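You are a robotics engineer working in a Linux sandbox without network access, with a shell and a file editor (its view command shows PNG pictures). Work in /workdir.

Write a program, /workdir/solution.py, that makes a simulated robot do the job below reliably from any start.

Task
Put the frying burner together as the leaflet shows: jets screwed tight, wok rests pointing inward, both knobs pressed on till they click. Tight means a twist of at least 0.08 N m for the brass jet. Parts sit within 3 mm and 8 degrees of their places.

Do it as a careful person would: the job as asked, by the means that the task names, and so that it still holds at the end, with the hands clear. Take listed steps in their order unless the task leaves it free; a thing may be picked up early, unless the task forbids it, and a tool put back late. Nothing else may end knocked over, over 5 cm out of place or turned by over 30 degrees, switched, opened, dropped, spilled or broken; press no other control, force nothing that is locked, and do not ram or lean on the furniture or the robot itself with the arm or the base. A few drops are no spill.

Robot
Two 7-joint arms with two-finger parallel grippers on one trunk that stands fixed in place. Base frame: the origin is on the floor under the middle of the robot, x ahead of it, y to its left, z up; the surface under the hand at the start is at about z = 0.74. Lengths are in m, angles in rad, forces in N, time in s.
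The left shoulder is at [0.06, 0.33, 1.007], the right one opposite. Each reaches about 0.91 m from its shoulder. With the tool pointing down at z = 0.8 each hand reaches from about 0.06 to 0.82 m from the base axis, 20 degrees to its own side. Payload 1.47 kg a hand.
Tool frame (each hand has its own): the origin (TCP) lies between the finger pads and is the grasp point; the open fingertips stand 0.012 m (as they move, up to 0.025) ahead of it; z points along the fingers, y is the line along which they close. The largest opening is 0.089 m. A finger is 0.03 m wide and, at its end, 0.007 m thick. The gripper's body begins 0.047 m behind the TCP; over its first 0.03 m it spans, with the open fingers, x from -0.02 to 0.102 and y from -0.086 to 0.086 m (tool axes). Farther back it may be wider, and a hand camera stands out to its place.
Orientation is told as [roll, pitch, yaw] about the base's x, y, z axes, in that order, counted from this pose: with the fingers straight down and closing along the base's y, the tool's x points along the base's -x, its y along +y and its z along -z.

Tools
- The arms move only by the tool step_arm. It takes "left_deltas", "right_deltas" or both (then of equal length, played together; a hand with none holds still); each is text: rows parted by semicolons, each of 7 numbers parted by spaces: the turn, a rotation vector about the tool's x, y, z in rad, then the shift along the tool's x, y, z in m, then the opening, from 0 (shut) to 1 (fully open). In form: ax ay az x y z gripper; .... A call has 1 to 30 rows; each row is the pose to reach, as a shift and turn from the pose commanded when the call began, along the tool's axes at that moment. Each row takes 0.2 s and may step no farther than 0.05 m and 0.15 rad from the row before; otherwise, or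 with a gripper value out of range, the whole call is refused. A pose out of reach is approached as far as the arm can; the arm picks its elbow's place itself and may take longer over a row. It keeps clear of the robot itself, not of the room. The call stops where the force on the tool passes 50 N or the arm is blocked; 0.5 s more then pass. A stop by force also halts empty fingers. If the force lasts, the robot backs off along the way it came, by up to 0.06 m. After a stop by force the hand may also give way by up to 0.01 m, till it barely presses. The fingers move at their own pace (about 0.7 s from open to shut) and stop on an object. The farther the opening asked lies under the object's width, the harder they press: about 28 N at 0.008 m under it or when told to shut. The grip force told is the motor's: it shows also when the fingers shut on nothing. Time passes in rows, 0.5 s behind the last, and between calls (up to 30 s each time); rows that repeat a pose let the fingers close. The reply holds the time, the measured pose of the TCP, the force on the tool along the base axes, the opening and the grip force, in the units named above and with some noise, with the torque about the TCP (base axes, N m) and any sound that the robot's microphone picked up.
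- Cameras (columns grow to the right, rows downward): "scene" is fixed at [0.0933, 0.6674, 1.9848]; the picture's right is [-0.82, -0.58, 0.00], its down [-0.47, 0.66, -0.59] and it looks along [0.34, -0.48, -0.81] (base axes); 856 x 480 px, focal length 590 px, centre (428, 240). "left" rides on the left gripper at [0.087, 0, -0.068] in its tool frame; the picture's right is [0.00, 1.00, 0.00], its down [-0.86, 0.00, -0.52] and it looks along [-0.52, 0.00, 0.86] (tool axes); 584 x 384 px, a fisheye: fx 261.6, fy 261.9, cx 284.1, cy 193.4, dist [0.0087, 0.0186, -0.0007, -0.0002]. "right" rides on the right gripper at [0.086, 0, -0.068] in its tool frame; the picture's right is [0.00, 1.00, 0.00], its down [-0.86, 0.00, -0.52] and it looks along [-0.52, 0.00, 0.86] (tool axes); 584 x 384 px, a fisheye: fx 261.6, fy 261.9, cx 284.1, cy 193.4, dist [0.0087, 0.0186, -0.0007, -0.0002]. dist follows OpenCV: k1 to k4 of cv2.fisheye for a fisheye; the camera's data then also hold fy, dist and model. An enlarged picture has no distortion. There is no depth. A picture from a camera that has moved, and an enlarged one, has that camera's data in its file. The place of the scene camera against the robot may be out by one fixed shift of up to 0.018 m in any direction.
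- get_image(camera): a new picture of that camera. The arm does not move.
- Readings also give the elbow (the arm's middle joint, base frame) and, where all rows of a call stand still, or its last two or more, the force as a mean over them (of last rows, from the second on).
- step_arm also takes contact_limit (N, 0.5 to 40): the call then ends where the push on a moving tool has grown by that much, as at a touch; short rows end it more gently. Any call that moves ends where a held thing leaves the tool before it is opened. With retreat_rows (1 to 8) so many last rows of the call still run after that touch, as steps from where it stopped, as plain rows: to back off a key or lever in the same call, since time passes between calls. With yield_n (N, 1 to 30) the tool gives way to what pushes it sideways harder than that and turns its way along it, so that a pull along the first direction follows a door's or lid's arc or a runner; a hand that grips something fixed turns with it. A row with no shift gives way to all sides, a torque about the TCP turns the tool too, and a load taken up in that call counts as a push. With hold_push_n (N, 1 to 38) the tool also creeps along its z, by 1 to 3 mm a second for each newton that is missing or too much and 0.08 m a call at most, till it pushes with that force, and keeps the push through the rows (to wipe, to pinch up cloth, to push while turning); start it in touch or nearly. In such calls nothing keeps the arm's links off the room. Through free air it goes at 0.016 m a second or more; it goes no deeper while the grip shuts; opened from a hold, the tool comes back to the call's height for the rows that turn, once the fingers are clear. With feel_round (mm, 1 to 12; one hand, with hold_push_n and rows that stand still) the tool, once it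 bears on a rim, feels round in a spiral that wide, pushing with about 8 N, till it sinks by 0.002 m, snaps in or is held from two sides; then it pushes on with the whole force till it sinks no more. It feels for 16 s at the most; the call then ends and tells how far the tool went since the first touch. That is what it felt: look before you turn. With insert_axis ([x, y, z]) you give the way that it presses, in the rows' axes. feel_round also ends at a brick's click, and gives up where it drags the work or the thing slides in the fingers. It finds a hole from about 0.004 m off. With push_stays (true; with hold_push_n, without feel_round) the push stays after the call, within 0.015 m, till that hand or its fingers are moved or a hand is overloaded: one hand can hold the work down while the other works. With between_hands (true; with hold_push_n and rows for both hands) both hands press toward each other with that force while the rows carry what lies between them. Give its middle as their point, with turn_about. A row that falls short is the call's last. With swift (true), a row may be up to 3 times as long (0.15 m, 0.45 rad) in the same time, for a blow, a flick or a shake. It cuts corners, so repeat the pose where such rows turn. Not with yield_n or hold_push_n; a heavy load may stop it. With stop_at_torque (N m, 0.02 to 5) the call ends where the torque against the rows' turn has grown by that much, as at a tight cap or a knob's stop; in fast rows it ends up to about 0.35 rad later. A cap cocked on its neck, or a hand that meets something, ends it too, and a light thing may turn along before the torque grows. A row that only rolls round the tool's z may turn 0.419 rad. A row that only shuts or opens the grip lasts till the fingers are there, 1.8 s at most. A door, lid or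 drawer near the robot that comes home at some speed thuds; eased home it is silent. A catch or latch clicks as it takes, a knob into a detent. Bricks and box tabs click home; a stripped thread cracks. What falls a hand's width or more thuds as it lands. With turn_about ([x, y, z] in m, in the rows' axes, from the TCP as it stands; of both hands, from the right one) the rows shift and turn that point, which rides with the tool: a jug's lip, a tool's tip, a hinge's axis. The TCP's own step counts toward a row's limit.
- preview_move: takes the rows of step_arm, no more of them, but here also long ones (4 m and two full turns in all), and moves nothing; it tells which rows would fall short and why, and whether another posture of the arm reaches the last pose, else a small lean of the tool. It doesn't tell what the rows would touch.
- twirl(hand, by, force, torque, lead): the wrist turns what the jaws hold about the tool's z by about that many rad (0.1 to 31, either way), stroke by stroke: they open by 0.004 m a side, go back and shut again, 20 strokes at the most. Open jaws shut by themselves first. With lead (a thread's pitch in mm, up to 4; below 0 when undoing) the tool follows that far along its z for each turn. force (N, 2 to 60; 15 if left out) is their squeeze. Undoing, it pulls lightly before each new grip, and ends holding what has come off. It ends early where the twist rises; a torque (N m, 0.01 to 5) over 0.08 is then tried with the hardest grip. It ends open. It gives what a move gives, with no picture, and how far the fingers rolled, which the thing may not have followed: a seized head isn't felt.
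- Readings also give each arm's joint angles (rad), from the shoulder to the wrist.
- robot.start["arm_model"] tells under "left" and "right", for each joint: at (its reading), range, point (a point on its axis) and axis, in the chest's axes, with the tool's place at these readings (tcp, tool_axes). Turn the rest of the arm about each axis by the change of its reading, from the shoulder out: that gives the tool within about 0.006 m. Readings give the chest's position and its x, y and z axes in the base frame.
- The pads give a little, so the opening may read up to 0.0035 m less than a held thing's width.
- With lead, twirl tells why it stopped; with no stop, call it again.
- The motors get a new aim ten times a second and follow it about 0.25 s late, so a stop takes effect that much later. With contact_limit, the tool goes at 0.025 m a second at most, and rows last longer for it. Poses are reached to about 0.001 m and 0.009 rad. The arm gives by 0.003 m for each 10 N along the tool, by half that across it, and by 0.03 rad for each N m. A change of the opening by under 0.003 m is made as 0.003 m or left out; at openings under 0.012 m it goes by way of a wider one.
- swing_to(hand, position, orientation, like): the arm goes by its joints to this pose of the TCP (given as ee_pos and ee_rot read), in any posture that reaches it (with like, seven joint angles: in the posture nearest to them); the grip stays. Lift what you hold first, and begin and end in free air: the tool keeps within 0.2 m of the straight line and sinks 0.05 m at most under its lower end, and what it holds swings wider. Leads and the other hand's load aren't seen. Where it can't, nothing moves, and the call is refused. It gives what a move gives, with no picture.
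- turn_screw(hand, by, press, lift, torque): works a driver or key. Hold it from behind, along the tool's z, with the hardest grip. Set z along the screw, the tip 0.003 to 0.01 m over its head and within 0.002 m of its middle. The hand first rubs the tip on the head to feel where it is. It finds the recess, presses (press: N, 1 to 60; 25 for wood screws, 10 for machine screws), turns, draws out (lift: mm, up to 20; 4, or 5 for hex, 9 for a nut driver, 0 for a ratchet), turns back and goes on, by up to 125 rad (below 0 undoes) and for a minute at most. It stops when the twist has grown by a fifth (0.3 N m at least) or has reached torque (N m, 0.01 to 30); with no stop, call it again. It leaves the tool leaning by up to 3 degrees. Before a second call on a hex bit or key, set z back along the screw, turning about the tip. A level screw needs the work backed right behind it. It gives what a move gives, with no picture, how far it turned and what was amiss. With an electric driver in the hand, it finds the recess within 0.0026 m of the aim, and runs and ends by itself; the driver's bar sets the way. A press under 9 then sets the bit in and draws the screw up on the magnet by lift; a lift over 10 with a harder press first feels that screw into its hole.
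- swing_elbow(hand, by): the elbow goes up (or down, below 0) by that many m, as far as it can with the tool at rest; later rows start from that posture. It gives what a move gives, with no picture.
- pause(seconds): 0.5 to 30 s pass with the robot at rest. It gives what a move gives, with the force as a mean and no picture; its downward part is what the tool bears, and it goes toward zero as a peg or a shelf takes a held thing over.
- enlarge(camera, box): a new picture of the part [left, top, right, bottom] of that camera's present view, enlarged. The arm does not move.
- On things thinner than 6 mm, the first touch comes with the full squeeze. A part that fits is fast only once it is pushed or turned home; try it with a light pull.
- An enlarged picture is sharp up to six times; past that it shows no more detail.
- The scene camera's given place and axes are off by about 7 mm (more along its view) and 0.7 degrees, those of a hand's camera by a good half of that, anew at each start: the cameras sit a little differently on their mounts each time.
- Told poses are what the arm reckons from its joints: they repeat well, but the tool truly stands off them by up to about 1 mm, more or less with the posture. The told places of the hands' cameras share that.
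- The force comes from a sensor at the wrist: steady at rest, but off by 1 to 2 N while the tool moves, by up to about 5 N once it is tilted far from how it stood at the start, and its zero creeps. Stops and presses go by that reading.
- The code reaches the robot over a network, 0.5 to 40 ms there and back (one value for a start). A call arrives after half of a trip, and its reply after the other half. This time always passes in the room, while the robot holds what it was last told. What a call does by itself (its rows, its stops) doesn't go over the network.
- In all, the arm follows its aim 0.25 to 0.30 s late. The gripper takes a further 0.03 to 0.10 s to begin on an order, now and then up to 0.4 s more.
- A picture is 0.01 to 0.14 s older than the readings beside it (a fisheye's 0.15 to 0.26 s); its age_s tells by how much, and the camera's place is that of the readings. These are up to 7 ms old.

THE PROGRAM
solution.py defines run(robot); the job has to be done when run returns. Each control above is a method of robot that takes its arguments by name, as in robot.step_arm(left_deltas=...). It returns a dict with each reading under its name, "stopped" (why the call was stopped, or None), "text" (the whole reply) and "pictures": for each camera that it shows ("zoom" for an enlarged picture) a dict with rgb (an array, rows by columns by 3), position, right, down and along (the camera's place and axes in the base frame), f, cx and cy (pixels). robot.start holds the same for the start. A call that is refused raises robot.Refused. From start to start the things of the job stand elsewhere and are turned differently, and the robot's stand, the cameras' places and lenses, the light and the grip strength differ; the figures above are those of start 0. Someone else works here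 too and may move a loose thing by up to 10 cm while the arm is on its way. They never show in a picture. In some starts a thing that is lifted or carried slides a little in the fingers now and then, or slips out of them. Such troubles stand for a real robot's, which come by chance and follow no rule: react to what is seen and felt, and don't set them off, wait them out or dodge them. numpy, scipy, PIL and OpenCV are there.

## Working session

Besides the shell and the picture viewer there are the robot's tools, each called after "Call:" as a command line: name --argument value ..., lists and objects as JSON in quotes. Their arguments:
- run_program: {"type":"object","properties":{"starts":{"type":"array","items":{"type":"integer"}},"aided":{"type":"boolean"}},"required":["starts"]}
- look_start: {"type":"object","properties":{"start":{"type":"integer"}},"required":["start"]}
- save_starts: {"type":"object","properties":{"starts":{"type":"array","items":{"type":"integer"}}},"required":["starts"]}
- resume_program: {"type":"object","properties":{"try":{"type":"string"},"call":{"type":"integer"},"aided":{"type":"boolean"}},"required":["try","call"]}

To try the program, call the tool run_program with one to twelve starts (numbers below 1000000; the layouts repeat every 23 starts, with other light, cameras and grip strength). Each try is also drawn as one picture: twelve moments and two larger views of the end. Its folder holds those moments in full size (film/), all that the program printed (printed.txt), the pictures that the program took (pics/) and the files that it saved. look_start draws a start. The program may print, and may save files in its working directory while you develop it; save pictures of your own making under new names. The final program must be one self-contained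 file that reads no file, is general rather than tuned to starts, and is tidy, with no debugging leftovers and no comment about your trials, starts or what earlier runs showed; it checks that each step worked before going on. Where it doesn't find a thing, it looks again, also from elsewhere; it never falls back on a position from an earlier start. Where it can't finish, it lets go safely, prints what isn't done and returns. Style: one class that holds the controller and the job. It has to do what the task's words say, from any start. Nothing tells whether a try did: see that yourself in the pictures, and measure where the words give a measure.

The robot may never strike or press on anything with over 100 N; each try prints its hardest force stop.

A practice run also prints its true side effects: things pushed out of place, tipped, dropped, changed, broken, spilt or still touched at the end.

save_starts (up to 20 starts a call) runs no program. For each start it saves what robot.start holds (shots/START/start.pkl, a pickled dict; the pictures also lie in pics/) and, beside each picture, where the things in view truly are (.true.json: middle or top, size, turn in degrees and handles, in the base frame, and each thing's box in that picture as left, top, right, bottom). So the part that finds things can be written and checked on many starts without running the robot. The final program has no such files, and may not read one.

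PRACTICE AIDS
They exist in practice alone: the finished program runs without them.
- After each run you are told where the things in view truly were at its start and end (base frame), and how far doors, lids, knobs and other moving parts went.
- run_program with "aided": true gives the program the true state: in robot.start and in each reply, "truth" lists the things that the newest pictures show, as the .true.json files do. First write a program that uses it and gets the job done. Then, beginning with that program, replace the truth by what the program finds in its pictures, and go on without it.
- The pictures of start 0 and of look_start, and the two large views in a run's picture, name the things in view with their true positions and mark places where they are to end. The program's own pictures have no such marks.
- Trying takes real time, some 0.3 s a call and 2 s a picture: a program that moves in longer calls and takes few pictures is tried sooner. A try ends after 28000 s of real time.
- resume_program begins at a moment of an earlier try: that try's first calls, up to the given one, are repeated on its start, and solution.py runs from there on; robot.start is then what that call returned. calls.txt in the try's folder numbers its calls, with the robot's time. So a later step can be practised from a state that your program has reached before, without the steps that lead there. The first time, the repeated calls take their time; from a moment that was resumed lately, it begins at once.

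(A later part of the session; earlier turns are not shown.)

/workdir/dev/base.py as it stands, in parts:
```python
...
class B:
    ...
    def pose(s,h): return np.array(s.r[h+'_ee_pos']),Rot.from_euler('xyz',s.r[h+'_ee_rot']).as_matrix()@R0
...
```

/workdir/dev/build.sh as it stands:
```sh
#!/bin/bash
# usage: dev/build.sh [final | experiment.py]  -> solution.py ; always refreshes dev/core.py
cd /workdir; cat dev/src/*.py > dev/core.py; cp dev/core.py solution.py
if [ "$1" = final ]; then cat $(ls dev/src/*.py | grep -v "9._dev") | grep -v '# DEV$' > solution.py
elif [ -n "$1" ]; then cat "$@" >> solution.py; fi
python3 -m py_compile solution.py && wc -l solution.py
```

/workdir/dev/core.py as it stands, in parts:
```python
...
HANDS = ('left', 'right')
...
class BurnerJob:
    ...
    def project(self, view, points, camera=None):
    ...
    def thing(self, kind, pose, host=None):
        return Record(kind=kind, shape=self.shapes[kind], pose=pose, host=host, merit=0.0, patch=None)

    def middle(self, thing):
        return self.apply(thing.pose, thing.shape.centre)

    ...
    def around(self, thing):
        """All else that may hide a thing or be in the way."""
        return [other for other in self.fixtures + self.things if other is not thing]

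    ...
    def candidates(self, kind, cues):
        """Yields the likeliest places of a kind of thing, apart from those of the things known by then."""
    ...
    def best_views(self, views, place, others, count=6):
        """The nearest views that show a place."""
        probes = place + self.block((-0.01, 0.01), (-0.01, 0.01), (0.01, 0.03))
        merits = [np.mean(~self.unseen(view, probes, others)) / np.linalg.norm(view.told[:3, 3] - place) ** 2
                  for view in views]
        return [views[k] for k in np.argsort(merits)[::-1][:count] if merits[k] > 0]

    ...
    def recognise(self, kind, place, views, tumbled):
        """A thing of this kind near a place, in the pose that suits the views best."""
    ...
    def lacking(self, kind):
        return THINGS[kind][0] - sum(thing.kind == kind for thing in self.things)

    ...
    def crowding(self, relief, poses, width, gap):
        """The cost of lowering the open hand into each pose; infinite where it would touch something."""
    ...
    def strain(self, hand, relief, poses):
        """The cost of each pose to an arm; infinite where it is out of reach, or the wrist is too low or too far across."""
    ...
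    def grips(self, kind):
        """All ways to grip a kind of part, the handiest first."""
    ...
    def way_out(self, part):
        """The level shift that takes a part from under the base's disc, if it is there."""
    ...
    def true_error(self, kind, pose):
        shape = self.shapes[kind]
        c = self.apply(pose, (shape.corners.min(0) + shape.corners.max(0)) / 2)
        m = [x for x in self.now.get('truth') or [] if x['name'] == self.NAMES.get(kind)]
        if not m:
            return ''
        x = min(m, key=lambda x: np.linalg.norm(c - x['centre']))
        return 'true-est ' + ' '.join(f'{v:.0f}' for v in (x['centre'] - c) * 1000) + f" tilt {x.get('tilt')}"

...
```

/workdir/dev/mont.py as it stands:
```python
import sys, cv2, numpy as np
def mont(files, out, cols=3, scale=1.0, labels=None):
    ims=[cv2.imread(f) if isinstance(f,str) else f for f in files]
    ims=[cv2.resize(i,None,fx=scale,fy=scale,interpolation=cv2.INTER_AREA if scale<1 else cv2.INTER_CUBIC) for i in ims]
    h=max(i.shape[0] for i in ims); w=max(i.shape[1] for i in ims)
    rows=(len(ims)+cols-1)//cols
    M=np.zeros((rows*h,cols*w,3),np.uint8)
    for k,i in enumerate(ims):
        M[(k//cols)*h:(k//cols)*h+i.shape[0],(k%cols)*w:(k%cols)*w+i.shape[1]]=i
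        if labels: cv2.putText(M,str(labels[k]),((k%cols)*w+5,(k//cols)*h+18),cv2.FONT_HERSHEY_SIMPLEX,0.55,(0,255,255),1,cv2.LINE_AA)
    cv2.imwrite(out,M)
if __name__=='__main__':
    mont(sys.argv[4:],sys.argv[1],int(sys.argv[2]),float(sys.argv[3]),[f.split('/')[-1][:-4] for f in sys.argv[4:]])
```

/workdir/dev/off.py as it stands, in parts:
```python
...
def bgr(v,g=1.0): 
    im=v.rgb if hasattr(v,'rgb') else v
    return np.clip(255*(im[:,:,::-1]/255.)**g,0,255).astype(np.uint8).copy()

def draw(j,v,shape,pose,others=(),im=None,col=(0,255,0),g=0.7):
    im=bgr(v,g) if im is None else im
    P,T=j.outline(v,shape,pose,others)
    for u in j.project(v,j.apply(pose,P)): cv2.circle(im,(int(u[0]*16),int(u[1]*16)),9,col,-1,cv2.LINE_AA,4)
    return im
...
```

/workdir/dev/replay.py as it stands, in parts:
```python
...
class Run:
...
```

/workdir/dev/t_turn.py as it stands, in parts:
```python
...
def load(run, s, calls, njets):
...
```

View /workdir/runs/020_start7/film/10_446s.png

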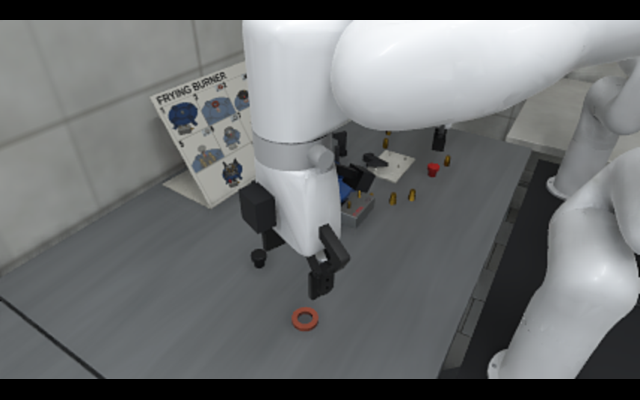

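View /workdir/runs/020_start2/film.png

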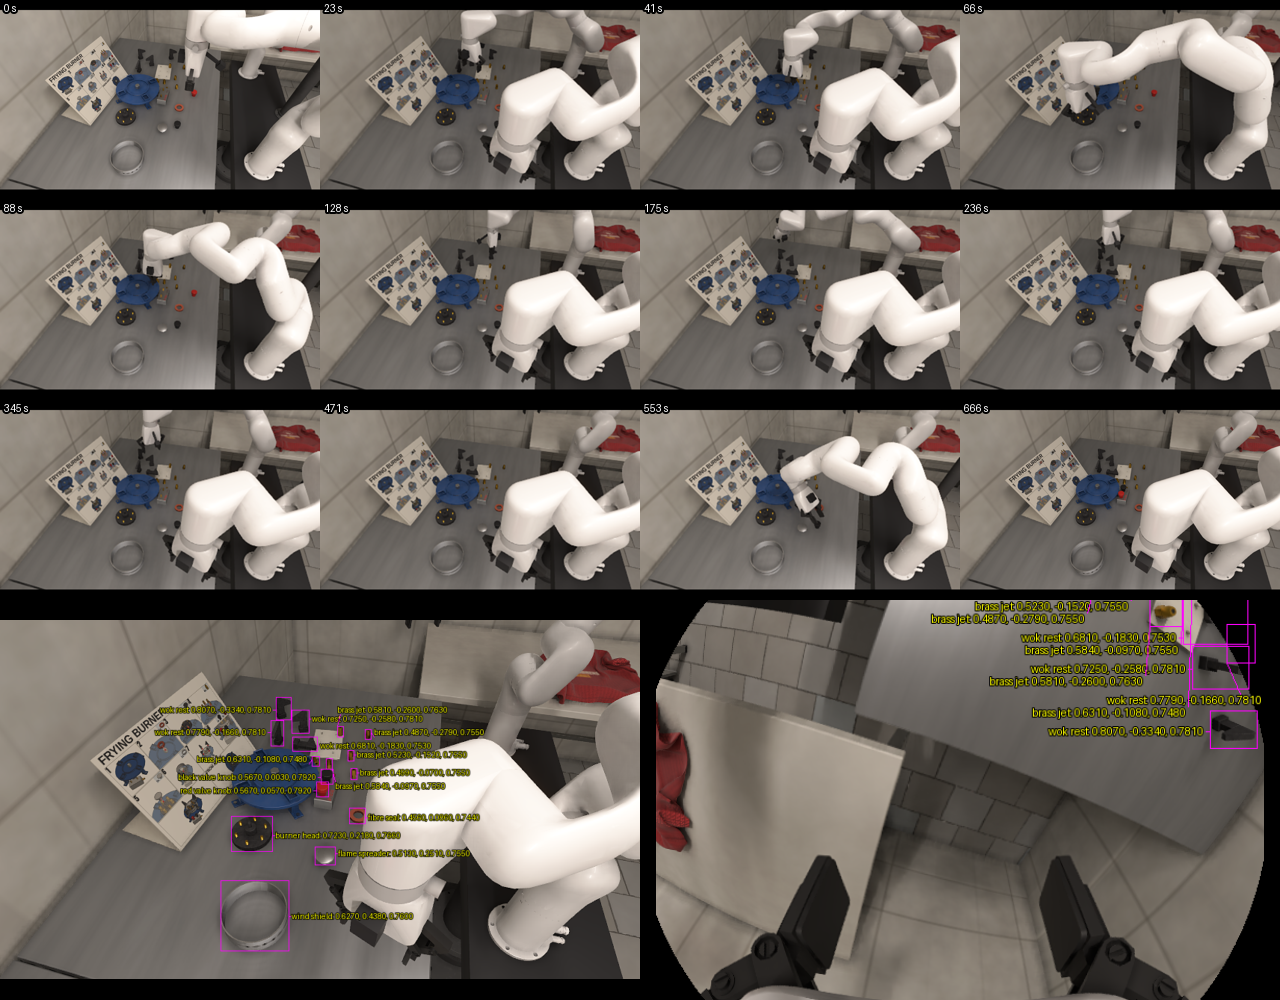

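```bash
cd /workdir; for s in 1 5 8; do echo "== $s"; awk '/TEST dropped \(.(deck|head)/{f=1} f' runs/020_start$s/log.txt | grep -v "   \. " | sed -E 's/^( *[0-9.]+ things [0-9]+) .*; ([^;]*)$/\1 ... \2/; s/true-est/te/; s/  */ /g' | grep -E "SETBACK|plan |things|====|fit[0-9]+ $( [ $s = 1 ] && echo 'black knob'; [ $s = 5 ] && echo spreader; [ $s = 8 ] && echo jet)" | cut -c1-150 | head -32; done
```

```text
== 1
 452.8 SETBACK the black knob TEST dropped ('deck', 0.9) 1
 469.1 fit081 black knob -0.02 moved 0.3 -0.2 0.5 1.1 0.3 -0.9 te 124 -65 11 tilt 76
 469.1 things 17 ... black knob 0.34 0.747 -0.496 0.751 LYING
 469.1 plan black knob right relay 2.502 tilts 21 36 w 0.034 gaps 0.005 0.005 [741.3 -468.8 776.9] [733.8 -486.1 780.5]
 483.2 fit082 black knob 0.00 moved 4.5 10.5 0.0 0.0 -0.0 1.4 te -106 357 50 tilt 76
 483.2 SETBACK the black knob is not where it was
 496.1 things 17 ... black knob 0.45 0.279 -0.148 0.751 LYING
 496.1 plan black knob right relay 3.06 tilts 21 36 w 0.034 gaps 0.005 0.005 [305.9 -165.6 775.1] [301.4 -152.0 783.4]
 512.1 fit089 black knob 0.01 moved 6.5 -5.0 0.0 -0.0 -0.0 0.7 te 343 48 50 tilt 76
 512.1 SETBACK the black knob is not where it was
 526.1 things 17 ... black knob 0.43 0.730 -0.417 0.751 LYING
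 526.1 plan rest right relay 0.4704 tilts 0 0 w 0.0118 gaps 0.005 0.005 [722.8 -402.4 811.0] [491.0 171.2 811.0]
 535.9 fit099 black knob 0.18 moved 4.5 2.3 0.0 0.0 -0.0 0.3 te -83 291 50 tilt 76
 559.0 plan black knob right relay 2.371 tilts 21 36 w 0.034 gaps 0.005 0.005 [709.2 -393.6 775.1] [717.8 -412.2 783.4]
 568.7 fit103 black knob 0.03 moved -8.0 0.5 0.0 0.0 -0.0 -0.8 te -70 292 50 tilt 76
 568.7 SETBACK the black knob is not where it was
 582.3 things 17 ... black knob 0.28 0.536 -0.068 0.772 LYING
 582.3 SETBACK the black knob cannot be gripped where it seems to be
 602.1 fit123 black knob 0.03 moved -0.1 -0.1 0.4 0.8 -0.1 0.9 te 125 -65 11 tilt 76
 602.1 things 17 ... black knob 0.43 0.488 0.191 0.740
 602.1 plan black knob left 0.9126 tilts 15 15 w 0.034 gaps 0.005 0.005 [485.6 200.8 782.6] [512.5 -38.9 818.6]
 620.1 fit124 black knob 0.22 moved -2.2 -4.8 0.0 0.0 0.0 -0.5 te 156 -300 49 tilt 76
 620.1 SETBACK the black knob is not where it was
 633.7 fit131 black knob -0.02 moved -0.0 -0.2 -0.1 0.9 -0.1 -0.1 te 125 -65 11 tilt 76
 633.7 things 17 ... black knob 0.37 0.367 -0.274 0.740
 633.7 plan black knob right 0.5199 tilts 0 0 w 0.034 gaps 0.005 0.005 [367.2 -273.6 784.5] [517.2 -47.1 820.5]
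 651.6 fit132 black knob 0.01 moved -8.2 -0.2 0.0 0.0 0.0 -0.1 te 283 161 49 tilt 76
 651.6 SETBACK the black knob is not where it was
 665.9 fit142 black knob 0.03 moved 0.4 -0.3 0.3 0.1 0.8 -0.5 te 124 -65 11 tilt 76
 665.9 things 17 ... black knob 0.44 0.819 -0.327 0.751 LYING
 665.9 plan black knob right relay 2.869 tilts 21 36 w 0.034 gaps 0.005 0.005 [778.2 -332.5 771.5] [350.6 -86.4 789.3]
 678.4 fit143 black knob 0.55 moved -0.2 2.8 0.0 0.0 -0.0 2.2 te -162 214 50 tilt 76
== 5
 237.2 SETBACK the spreader TEST dropped ('deck', 0.6) 1
 250.9 fit046 spreader -0.01 moved 0.2 -0.3 1.7 1.2 -0.5 -0.0 te -143 -101 -96 tilt 180
 250.9 things 17 ... spreader 0.29 0.327 -0.378 0.790
 250.9 plan spreader right 0.3684 tilts 5 5 w 0.05 gaps 0.005 0.005 [328.8 -378.1 829.5] [667.4 -118.8 873.5]
 266.3 fit047 spreader 0.03 moved 8.0 8.2 0.0 0.0 0.0 0.2 te 188 149 -50 tilt 180
 266.3 SETBACK the spreader is not where it was
 285.0 things 17 ... spreader 0.51 0.575 -0.097 0.790
 285.0 plan spreader right 0.04409 tilts 0 0 w 0.05 gaps 0.005 0.005 [575.5 -97.1 829.6] [666.1 -119.1 873.6]
 298.4 fit056 spreader 0.04 moved 7.7 0.4 0.0 0.0 0.0 -0.0 te -60 -124 -50 tilt 180
 298.4 fit057 spreader 0.26 moved 0.2 -0.0 0.0 -0.0 -0.0 0.8 te -57 -108 -54 tilt 180
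 298.4 plan spreader left relay 1.992 tilts 33 27 w 0.05 gaps 0.005 0.005 [563.8 -114.5 826.4] [485.0 30.9 777.8]
 318.9 fit058 spreader 0.01 moved 2.1 -5.1 0.0 0.0 0.0 0.9 te -59 -103 -54 tilt 180
 318.9 SETBACK the spreader is not where it was
 340.0 fit064 spreader -0.00 moved 0.2 -0.0 -1.0 -0.9 -0.4 -0.0 te -143 -102 -93 tilt 180
 340.0 things 17 ... spreader 0.32 0.513 0.280 0.751 LYING
 340.0 plan spreader left relay 3.207 tilts 15 26 w 0.05 gaps 0.005 0.005 [503.3 303.0 778.4] [504.7 301.7 780.9]
 363.6 fit065 spreader 0.03 moved 3.3 1.2 0.0 0.0 0.0 0.3 te 12 -515 -4 tilt 180
 363.6 SETBACK the spreader is not where it was
 376.4 things 17 ... spreader 0.33 0.747 -0.027 0.770 LYING
 376.4 SETBACK the spreader cannot be gripped where it seems to be
 398.4 fit068 spreader -0.04 moved 0.3 0.1 -0.7 0.4 -1.2 0.4 te -143 -102 -94 tilt 180
 398.4 things 17 ... spreader 0.34 0.500 0.280 0.751 LYING
 398.4 plan spreader left relay 3.418 tilts 5 36 w 0.05 gaps 0.005 0.005 [487.7 298.1 778.9] [490.2 302.4 779.5]
 414.2 fit069 spreader 0.09 moved 1.8 0.9 0.0 0.0 0.0 -1.0 te 29 -513 -4 tilt 180
 414.2 SETBACK the spreader is not where it was
 429.7 things 17 ... spreader 0.35 0.357 -0.208 0.751 LYING
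 429.7 plan black knob left relay 0.7672 tilts 0 0 w 0.034 gaps 0.005 0.005 [337.2 -227.8 784.9] [392.9 -101.1 784.9]
 443.9 fit073 spreader 0.10 moved 3.6 -3.2 0.0 0.0 -0.0 0.1 te 172 -18 -4 tilt 180
 462.8 plan spreader left relay 3.159 tilts 15 26 w 0.05 gaps 0.005 0.005 [337.9 -193.0 778.4] [348.8 -194.6 780.9]
 477.2 fit077 spreader 0.01 moved 7.9 -6.6 0.0 0.0 -0.0 -1.1 te 168 -15 -4 tilt 180
 477.2 SETBACK the spreader is not where it was
 500.6 things 17 ... spreader 0.25 0.633 -0.527 0.751 LYING
== 8
 193.2 SETBACK the jet TEST dropped ('head', 0.3) 1
 206.2 fit032 jet 0.10 moved 2.3 0.5 0.9 0.0 0.7 40.0 te -92 -66 -30 tilt 84
 206.2 things 17 ... jet 0.53 0.751 -0.495 0.748 LYING
 206.2 plan jet right relay 8.845 tilts 19 19 w 0.016 gaps 0.005 0.005 [758.0 -513.3 769.8] [377.9 -243.4 769.8]
 222.9 fit033 jet 0.23 moved -1.7 5.1 0.0 0.0 -0.0 0.3 te -7 19 7 tilt 0
 222.9 fit034 jet 0.26 moved -0.1 1.5 0.0 -0.0 -0.0 0.3 te -3 6 6 tilt 0
 222.9 SETBACK the jet is not where it was
 236.5 things 17 ... jet 0.44 0.464 -0.213 0.798 LYING
 236.5 plan jet right relay 3.022 tilts 36 36 w 0.016 gaps 0.005 0.005 [440.6 -189.1 814.4] [455.8 -211.7 779.8]
 269.2 fit039 jet 0.01 moved -2.4 -9.5 0.0 0.0 -0.0 1.5 te -64 59 -43 tilt 0
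 269.2 fit040 jet 0.19 moved 0.0 -0.1 0.0 -0.0 0.0 0.1 te -78 45 -43 tilt 0
 269.2 SETBACK the jet is not where it was
 281.9 fit046 jet -0.11 moved 2.0 -2.0 1.0 0.1 -0.2 29.3 te -92 -64 -30 tilt 84
 281.9 things 17 ... jet 0.33 0.700 -0.415 0.798 LYING
 281.9 plan jet right relay 8.433 tilts 1 1 w 0.016 gaps 0.005 0.005 [711.3 -433.5 818.3] [384.2 -240.2 768.3]
 317.9 fit047 jet 0.01 moved -8.1 -7.6 0.0 0.0 0.0 -0.3 te 48 -50 -43 tilt 0
 317.9 fit048 jet 0.20 moved 0.1 -0.3 0.0 0.0 0.0 -1.5 te 25 -44 -50 tilt 0
 317.9 SETBACK the jet is not where it was
 330.2 things 17 ... jet 0.32 0.465 -0.199 0.798 LYING
 330.2 plan jet left relay 3.943 tilts 21 51 w 0.016 gaps 0.005 0.005 [439.0 -186.5 816.9] [460.9 -182.6 776.1]
 370.2 fit053 jet 0.08 moved 1.3 8.8 0.0 -0.0 0.0 2.0 te -66 31 -43 tilt 0
 370.2 fit054 jet 0.28 moved 0.1 -0.0 0.0 0.0 -0.0 -0.3 te -58 35 -44 tilt 0
 370.2 plan jet right relay 3.734 tilts 43 36 w 0.016 gaps 0.005 0.005 [446.8 -168.6 813.4] [438.7 -179.6 779.8]
 386.4 fit055 jet 0.03 moved 8.4 -8.5 0.0 0.0 -0.0 1.3 te -66 43 -44 tilt 0
 386.4 SETBACK the jet is not where it was
 399.6 things 17 ... jet 0.36 0.697 -0.412 0.798 LYING
 399.6 plan jet right relay 8.978 tilts 1 1 w 0.016 gaps 0.005 0.005 [708.5 -430.5 818.3] [356.8 89.9 768.3]
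 435.4 fit060 jet 0.01 moved -5.9 -7.5 0.0 -0.0 -0.0 0.8 te 49 -54 -43 tilt 0
 435.4 SETBACK the jet is not where it was
 448.6 things 17 ... jet 0.40 0.465 -0.199 0.798 LYING
 448.6 plan jet left relay 3.942 tilts 21 51 w 0.016 gaps 0.005 0.005 [439.3 -185.4 816.9] [460.9 -182.0 776.1]
 489.6 fit066 jet 0.07 moved 2.4 9.9 0.0 0.0 -0.0 3.2 te -67 30 -43 tilt 0
```

```bash
cd /workdir/dev; cat off.py; cat t_tumble.py | head -40; python3 - <<'E'
import pickle
t=pickle.load(open('things2.pkl','rb')); print(type(t), t[:2] if isinstance(t,list) else t)
E
for s in 1 2 5 7 8; do grep -n "TEST dropped" ../runs/020_start$s/log.txt | cut -c1-100; done
```

```text
"""offline access to survey data"""
import sys, pickle, glob, json, numpy as np, cv2
sys.path.insert(0,'/workdir/dev')
import core
from core import BurnerJob, Record, MM, HANDS
from mont import mont
from util import truth
class Fake:
    def __init__(s,i): s.start=pickle.load(open(f'/workdir/shots/{i}/start.pkl','rb'))
def job(i):
    j=BurnerJob(Fake(i)); d=pickle.load(open(sorted(glob.glob(f'/workdir/runs/0[01][90]_start{i}/survey.pkl'))[-1],'rb'))
    j.views=d['views']
    for v in j.views+d['cal']['left']+d['cal']['right']: v.cache={}
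    return j,d
def bgr(v,g=1.0): 
    im=v.rgb if hasattr(v,'rgb') else v
    return np.clip(255*(im[:,:,::-1]/255.)**g,0,255).astype(np.uint8).copy()

def draw(j,v,shape,pose,others=(),im=None,col=(0,255,0),g=0.7):
    im=bgr(v,g) if im is None else im
    P,T=j.outline(v,shape,pose,others)
    for u in j.project(v,j.apply(pose,P)): cv2.circle(im,(int(u[0]*16),int(u[1]*16)),9,col,-1,cv2.LINE_AA,4)
    return im
def caljob(i):
    j,d=job(i); out,j.mount_error=pickle.load(open(f'/workdir/dev/cal{i}.pkl','rb'))
    j.base=j.frame([*(out[0][:2,3]+out[1][:2,3])/2,0.74],(j.yaw_of(out[0])+j.yaw_of(out[1]))/2)
    j.offset={'right':j.base[:3,3]-out[0][:3,3],'left':j.base[:3,3]-out[1][:3,3]}
    return j,d
from off import *
import time
exec(open('t_plan.py').read().split('for i in map')[0])
j,d=caljob(0); B=j.frame((.665,-.02,.74)); j.base=B
j.fixtures=[j.thing('base',B),j.thing('feet',B)]
for kind in sys.argv[1:]:
  for R in j.resting_poses(kind)[1:]:
    print(kind,'axes z',R[2,:3].round(2),'h',R[2,3].round(3))
    for spot,yaw in (((.5,-.25),0),((.5,-.25),2),((.5,-.25),4)):
        t=j.thing(kind,j.frame((*spot,.74),yaw)@R); j.things=[t]; S=j.alike(kind,seat(j,kind)); tag=''; t0=time.time()
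        for n in range(4):
            P=j.next_moves(t,S)
            if not P or not(P[0].relay or P[0].slide): break
            t.pose=P[0].leave@np.linalg.inv(P[0].grip.pose); t.pose=j.settled(t); tag+=f'[{tell(P[0])} {t.pose[:2,3].round(2)} {t.pose[2,2]:.1f}]'
        print('   ',round(time.time()-t0),'s',tag,tell(P[0]) if P else 'NONE',flush=True)
<class 'list'> [('base', array([[ 0.99999893, -0.00146371,  0.        ,  0.71489332],
       [ 0.00146371,  0.99999893,  0.        ,  0.03083386],
       [ 0.        ,  0.        ,  1.        ,  0.74      ],
       [ 0.        ,  0.        ,  0.        ,  1.        ]])), ('feet', array([[ 0.99999893, -0.00146371,  0.        ,  0.71489332],
       [ 0.00146371,  0.99999893,  0.        ,  0.03083386],
       [ 0.        ,  0.        ,  1.        ,  0.74      ],
       [ 0.        ,  0.        ,  0.        ,  1.        ]]))]
56: 153.3 SETBACK the rest TEST dropped ('table', -1.2) 1
154: 348.2 SETBACK the red knob TEST dropped ('table', 2.1) 0.8
244: 452.8 SETBACK the black knob TEST dropped ('deck', 0.9) 1
57: 136.0 SETBACK the rest TEST dropped ('deck', 0.5) 1
205: 442.5 SETBACK the red knob TEST dropped ('table', 1.2) 1
298: 575.1 SETBACK the black knob TEST dropped ('table', 2.1) 0.8
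147: 237.2 SETBACK the spreader TEST dropped ('deck', 0.6) 1
295: 535.2 SETBACK the shield TEST dropped ('table', 0.5) 1
86: 175.2 SETBACK the rest TEST dropped ('deck', -0.6) 1
116: 193.2 SETBACK the jet TEST dropped ('head', 0.3) 1
```

```bash
cd /workdir/dev; ./build.sh >/dev/null; cat > t_lost.py <<'E'
from replay import *
import time
CASE={1:('black knob',452.8,469.2,(.642,-.113,.805)),2:('rest',136,149.1,(.681,-.183,.753)),5:('spreader',237.2,251,(.523,-.221,.755)),
      7:('rest',175.2,190.1,(.576,-.146,.758)),8:('jet',193.2,206.3,(.611,-.066,.802))}
def setup(s):
    kind,t0,t1,true=CASE[s]; r=Run('020',s); j=r.j
    views=[v for t in r.T[(r.T>t0)&(r.T<t1)] for v in r.views(t,.0887)[1]]
    line=[l for l in r.lines if ' things ' in l and float(l.split()[0])>t0][0]
    loose=[x.split() for x in line.split('things 17 ')[1].split('; ')][:-1]
    j.fixtures.append(j.thing('feet',j.base))
    for k,p in pickle.load(open(f'things{s}.pkl','rb')):
        if k=='leaflet': j.fixtures.append(j.thing(k,p))
        elif k in core.THINGS:
            near=any(' '.join(w for w in x if w[0].isalpha() and w!='LYING')==k and np.hypot(*(np.array([float(w) for w in x if w[-1].isdigit()][1:3])-p[:2,3]))<.012 for x in loose)
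            if near or k!=kind and k in ('rest','jet'): j.things.append(j.thing(k,p))
    if kind=='rest':
        R=[p for k,p in pickle.load(open(f'things{s}.pkl','rb')) if k=='rest']; first=[l for l in r.lines if 'plan rest' in l][0]
        at=np.array(first.split('[')[1].split(']')[0].split(),float)/1000; R.sort(key=lambda p:np.linalg.norm(p[:2,3]-at[:2])); j.things+=[j.thing('rest',p) for p in R[1:]]
    head=None
    for seat in j.seats:
        if j.lacking(seat.kind) and seat.kind!=kind:
            t=j.thing(seat.kind,(j.base if seat.on=='base' else head.pose)@seat.pose,j.fixtures[0]); j.things.append(t)
            if seat.kind=='head': head=t
    return j,views,kind,np.array(true)
if __name__=='__main__':
  for s in map(int,sys.argv[1:]):
    j,views,kind,true=setup(s); print(s,kind,len(views),{k:j.lacking(k) for k in core.THINGS if j.lacking(k)})
    wide=views[::2]
    for level in (0,.05,.072):
        cues=j.cues(wide,j.table+level,j.fixtures); out=[]
        for place in j.candidates(kind,cues):
            f=j.recognise(kind,place,wide,True); out.append(f'{np.linalg.norm(j.middle(f)-true)*1000:.0f}:{f.merit:.2f}')
        print('  ',level,' '.join(out))
    mont([bgr(v,.7) for v in wide],f'/tmp/lost{s}.png',2) if 0 else None
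E
for s in 1 2 5 7 8; do python3 t_lost.py $s > /tmp/l$s.txt 2>&1 & done; wait; cat /tmp/l[12578].txt; cat mont.py | head -20
```

```text
1 black knob 8 {'black knob': 1}
   0 352:0.18 391:0.01 61:0.12 402:0.22 432:0.30 58:0.14 356:0.14 565:0.17 438:0.20
   0.05 3:0.49 350:0.15 272:0.23 345:0.10 240:0.21 352:0.23 338:0.09 349:0.12 341:0.11
   0.072 239:0.16 305:0.24 311:0.15 174:0.12 298:0.16 299:0.07 312:0.15 397:0.43 293:0.09
2 rest 6 {'rest': 1}
   0 9:0.51 9:0.24 8:0.51 8:0.51 8:0.50 114:0.25 109:0.22 200:0.46 267:0.47 320:0.16 207:0.40 8:0.51
   0.05 382:0.21 348:0.20 424:0.32 413:0.29 86:0.14 180:0.24 364:0.22 448:0.26 410:0.31 521:0.35 317:0.34 483:0.41
   0.072 134:0.35 153:0.25 201:0.22 379:0.26 471:0.34 384:0.29 337:0.20 433:0.29 380:0.30 318:0.22 380:0.30 378:0.29
5 spreader 8 {'spreader': 1}
   0 133:0.16 149:0.17 237:0.15 222:0.10 246:0.09 275:0.21 124:0.15 141:0.16 132:0.12
   0.05 257:0.29 321:0.25 220:0.15 235:0.25 262:0.27 251:0.17 164:0.09 225:0.26 335:0.21
   0.072 228:0.25 278:0.27 185:0.27 197:0.24 301:0.38 79:0.15 186:0.28 304:0.38 228:0.25
7 rest 8 {'rest': 1}
   0 16:0.18 13:0.20 17:0.43 13:0.19 118:0.34 9:0.41 9:0.41 257:0.00 431:0.20 9:0.40 522:0.02 17:0.43
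   0.05 363:0.25 47:0.10 208:0.34 348:0.19 264:0.24 298:0.23 348:0.19 454:0.35 298:0.23 333:0.54 466:0.35 287:0.25
   0.072 334:0.20 200:0.15 294:0.16 393:0.40 233:0.35 318:0.22 418:0.35 219:0.23 286:0.28 302:0.21 226:0.21 418:0.35
8 jet 8 {'jet': 6}
   0 270:0.47 353:0.49 270:0.47 353:0.49 353:0.49 449:0.45 473:0.47 474:0.46 269:0.47 361:0.32 422:0.17 474:0.46
   0.05 353:0.42 357:0.55 3:0.39 215:0.27 3:0.39 548:0.36 275:0.16 280:0.20 357:0.55 89:0.10 207:0.16 548:0.36 519:0.30 211:0.16
   0.072 194:0.39 311:0.41 314:0.40 26:0.13 486:0.40 241:0.12 91:0.12 248:0.13 175:0.09 156:0.12 21:0.12 486:0.40 26:0.13 65:0.07
import sys, cv2, numpy as np
def mont(files, out, cols=3, scale=1.0, labels=None):
    ims=[cv2.imread(f) if isinstance(f,str) else f for f in files]
    ims=[cv2.resize(i,None,fx=scale,fy=scale,interpolation=cv2.INTER_AREA if scale<1 else cv2.INTER_CUBIC) for i in ims]
    h=max(i.shape[0] for i in ims); w=max(i.shape[1] for i in ims)
    rows=(len(ims)+cols-1)//cols
    M=np.zeros((rows*h,cols*w,3),np.uint8)
    for k,i in enumerate(ims):
        M[(k//cols)*h:(k//cols)*h+i.shape[0],(k%cols)*w:(k%cols)*w+i.shape[1]]=i
        if labels: cv2.putText(M,str(labels[k]),((k%cols)*w+5,(k//cols)*h+18),cv2.FONT_HERSHEY_SIMPLEX,0.55,(0,255,255),1,cv2.LINE_AA)
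    cv2.imwrite(out,M)
if __name__=='__main__':
    mont(sys.argv[4:],sys.argv[1],int(sys.argv[2]),float(sys.argv[3]),[f.split('/')[-1][:-4] for f in sys.argv[4:]])
```

```bash
cd /workdir/dev; python3 - <<'E'
from t_lost import *
j,views,kind,true=setup(5)
ims=[]
for v in views[::2]:
    im=bgr(v,.7); u=j.project(v,true[None])[0]; cv2.circle(im,(int(u[0]),int(u[1])),22,(0,0,255),1); ims.append(im)
mont(ims,'/tmp/lost5.png',2)
E
```

```text
(no output)
```

View /tmp/lost5.png

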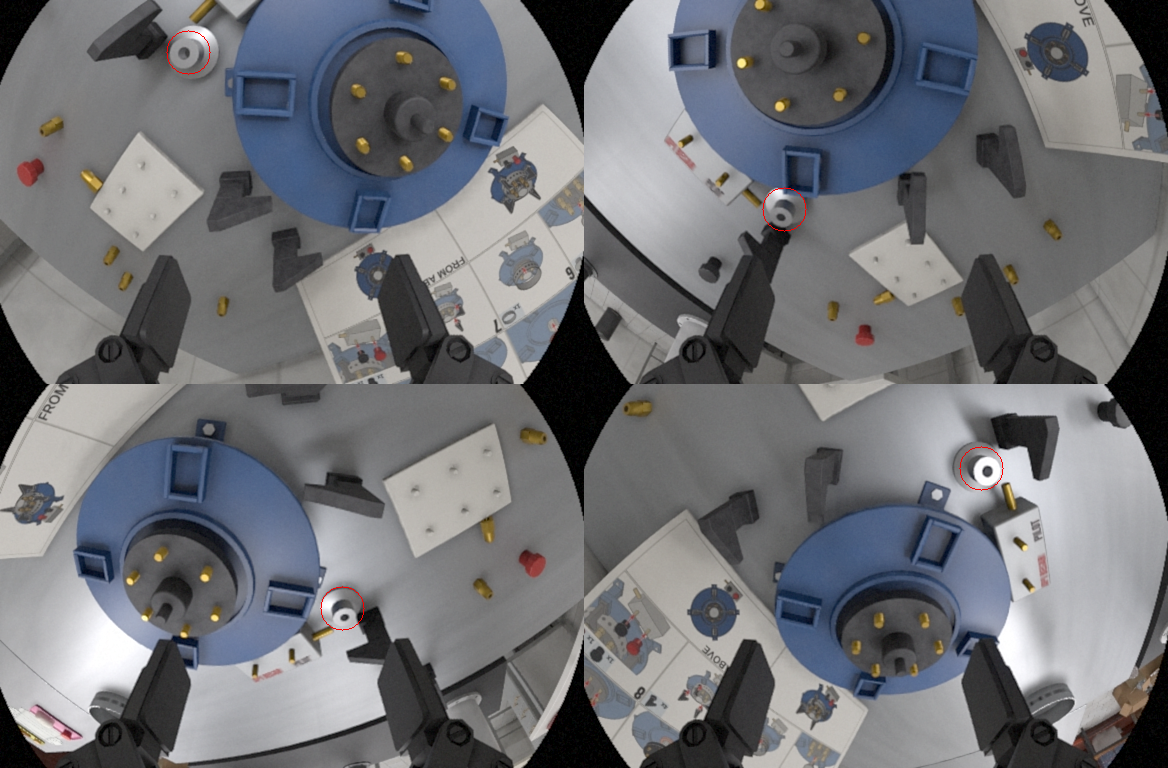

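```bash
cd /workdir/dev; cp -r src src_bak_0100; cat t_find.py; grep -n "find_things\|self.lost\|candidates(" src/*.py
```

```text
from off import *
import time
np.set_printoptions(linewidth=200,suppress=True)
NAMES={'brass jet':'jet','wok rest':'rest','fibre seal':'seal','burner head':'head','flame spreader':'spreader','wind shield':'shield','red valve knob':'red knob','black valve knob':'black knob'}
core.VERBOSE='-v' in sys.argv
for i in [int(a) for a in sys.argv[1:] if a!='-v']:
    j,d=caljob(i); t0=time.time()
    j.fixtures=[j.thing('base',j.base),j.thing('feet',j.base)]
    j.find_leaflet(j.views); L=j.fixtures[-1]; t1=time.time()
    j.find_things(j.views,0.74)
    T=truth(i); out=[]
    for t in j.things:
        c=j.apply(t.pose,(t.shape.corners.min(0)+t.shape.corners.max(0))/2)
        m=[x for x in T if NAMES[x['name']]==t.kind]
        if not m: out.append(f'{t.kind}:{t.merit:.2f}'); continue
        x=min(m,key=lambda x:np.linalg.norm(c-x['centre'])); e=np.linalg.norm(c-x['centre'])*1000
        out.append(f"{t.kind[:3]}:{t.merit:.2f}/{e:.0f}"+('!!' if e>4 else '')+('L' if t.pose[2,2]<.9 else ''))
    print(i,len(j.things),'leaf',((L.pose[:2,3]-j.base[:2,3])*1000).round(),j.yaw_of(L.pose).round(2),j.agreement(L.shape,L.pose,j.views,j.fixtures[:1]).round(2),f'{t1-t0:.0f}+{time.time()-t1:.0f}s',' '.join(out))
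    pickle.dump([(t.kind,t.pose) for t in j.fixtures+j.things],open(f'/workdir/dev/things{i}.pkl','wb'))
src/00_head.py:115:        self.lost = None        # where a part went missing
src/50_find.py:73:    def candidates(self, kind, cues):
src/50_find.py:125:    def find_things(self, views, level):
src/50_find.py:136:            for place in self.candidates(kind, cues) if self.lacking(kind) else ():
src/65_survey.py:95:        self.find_things(self.views, self.table)
src/65_survey.py:136:                self.find_things(views, self.table + level)
src/70_handle.py:43:        self.lost = self.middle(part)
src/80_job.py:75:        if self.lost is not None or not loose:
src/80_job.py:76:            place, self.lost = self.lost, None
src/80_job.py:101:            self.held, self.lost = None, self.middle(part)
```

```bash
cd /workdir/dev; cat > t_box.py <<'E'
from t_lost import *
s=int(sys.argv[1]); j,views,kind,true=setup(s); wide=views[::2]
cues=j.cues(wide,j.table,j.fixtures)
F=[j.recognise(kind,p,wide,True) for p,_ in zip(j.candidates(kind,cues),range(4))]; f=max(F,key=lambda f:f.merit); j.things.append(f)
print(f.pose.round(2), f.merit, j.way_out(f))
pickle.dump(f.pose,open(f'/tmp/box{s}.pkl','wb'))
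relief=j.relief(); 
for g in j.grips(kind):
    P=(f.pose@g.pose)[None]; c=j.crowding(relief,P,g.width,.0028)[0]
    if np.isfinite(c): print(round(g.width*1000),g.makeshift,round(g.cost,2),round(c,2),[j.strain(h,relief,P)[0].round(2) for h in HANDS],P[0,:3,2].round(2))
v=j.best_views(wide,true,j.around(f))[0]; im=draw(j,v,f.shape,f.pose,j.around(f)); u=j.project(v,true[None])[0].astype(int)
cv2.imwrite(f'/tmp/box{s}.png',cv2.resize(im[max(u[1]-90,0):u[1]+90,max(u[0]-120,0):u[0]+120],None,fx=2.5,fy=2.5,interpolation=cv2.INTER_CUBIC))
E
for s in 2 7; do python3 t_box.py $s > /tmp/b$s.txt 2>&1 & done; wait; head -30 /tmp/b2.txt; head -30 /tmp/b7.txt; python3 mont.py /tmp/box.png 2 1 /tmp/box2.png /tmp/box7.png
```

```text
[[ 0.02 -0.08 -1.    0.72]
 [-1.   -0.   -0.02 -0.17]
 [ 0.    1.   -0.08  0.75]
 [ 0.    0.    0.    1.  ]] 0.50697829980384 None
54 False 1.94 0.81 [np.float64(1.48), np.float64(inf)] [ 0.76  0.02 -0.65]
54 False 2.11 0.7 [np.float64(0.72), np.float64(inf)] [ 0.63  0.01 -0.77]
54 False 2.15 0.7 [np.float64(inf), np.float64(inf)] [ 0.41  0.01 -0.91]
54 False 2.15 0.7 [np.float64(inf), np.float64(0.99)] [ 0.41  0.01 -0.91]
[[ 0.31  0.07 -0.95  0.61]
 [ 0.95 -0.02  0.3  -0.17]
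 [ 0.   -1.   -0.08  0.75]
 [ 0.    0.    0.    1.  ]] 0.43121282214175116 None
```

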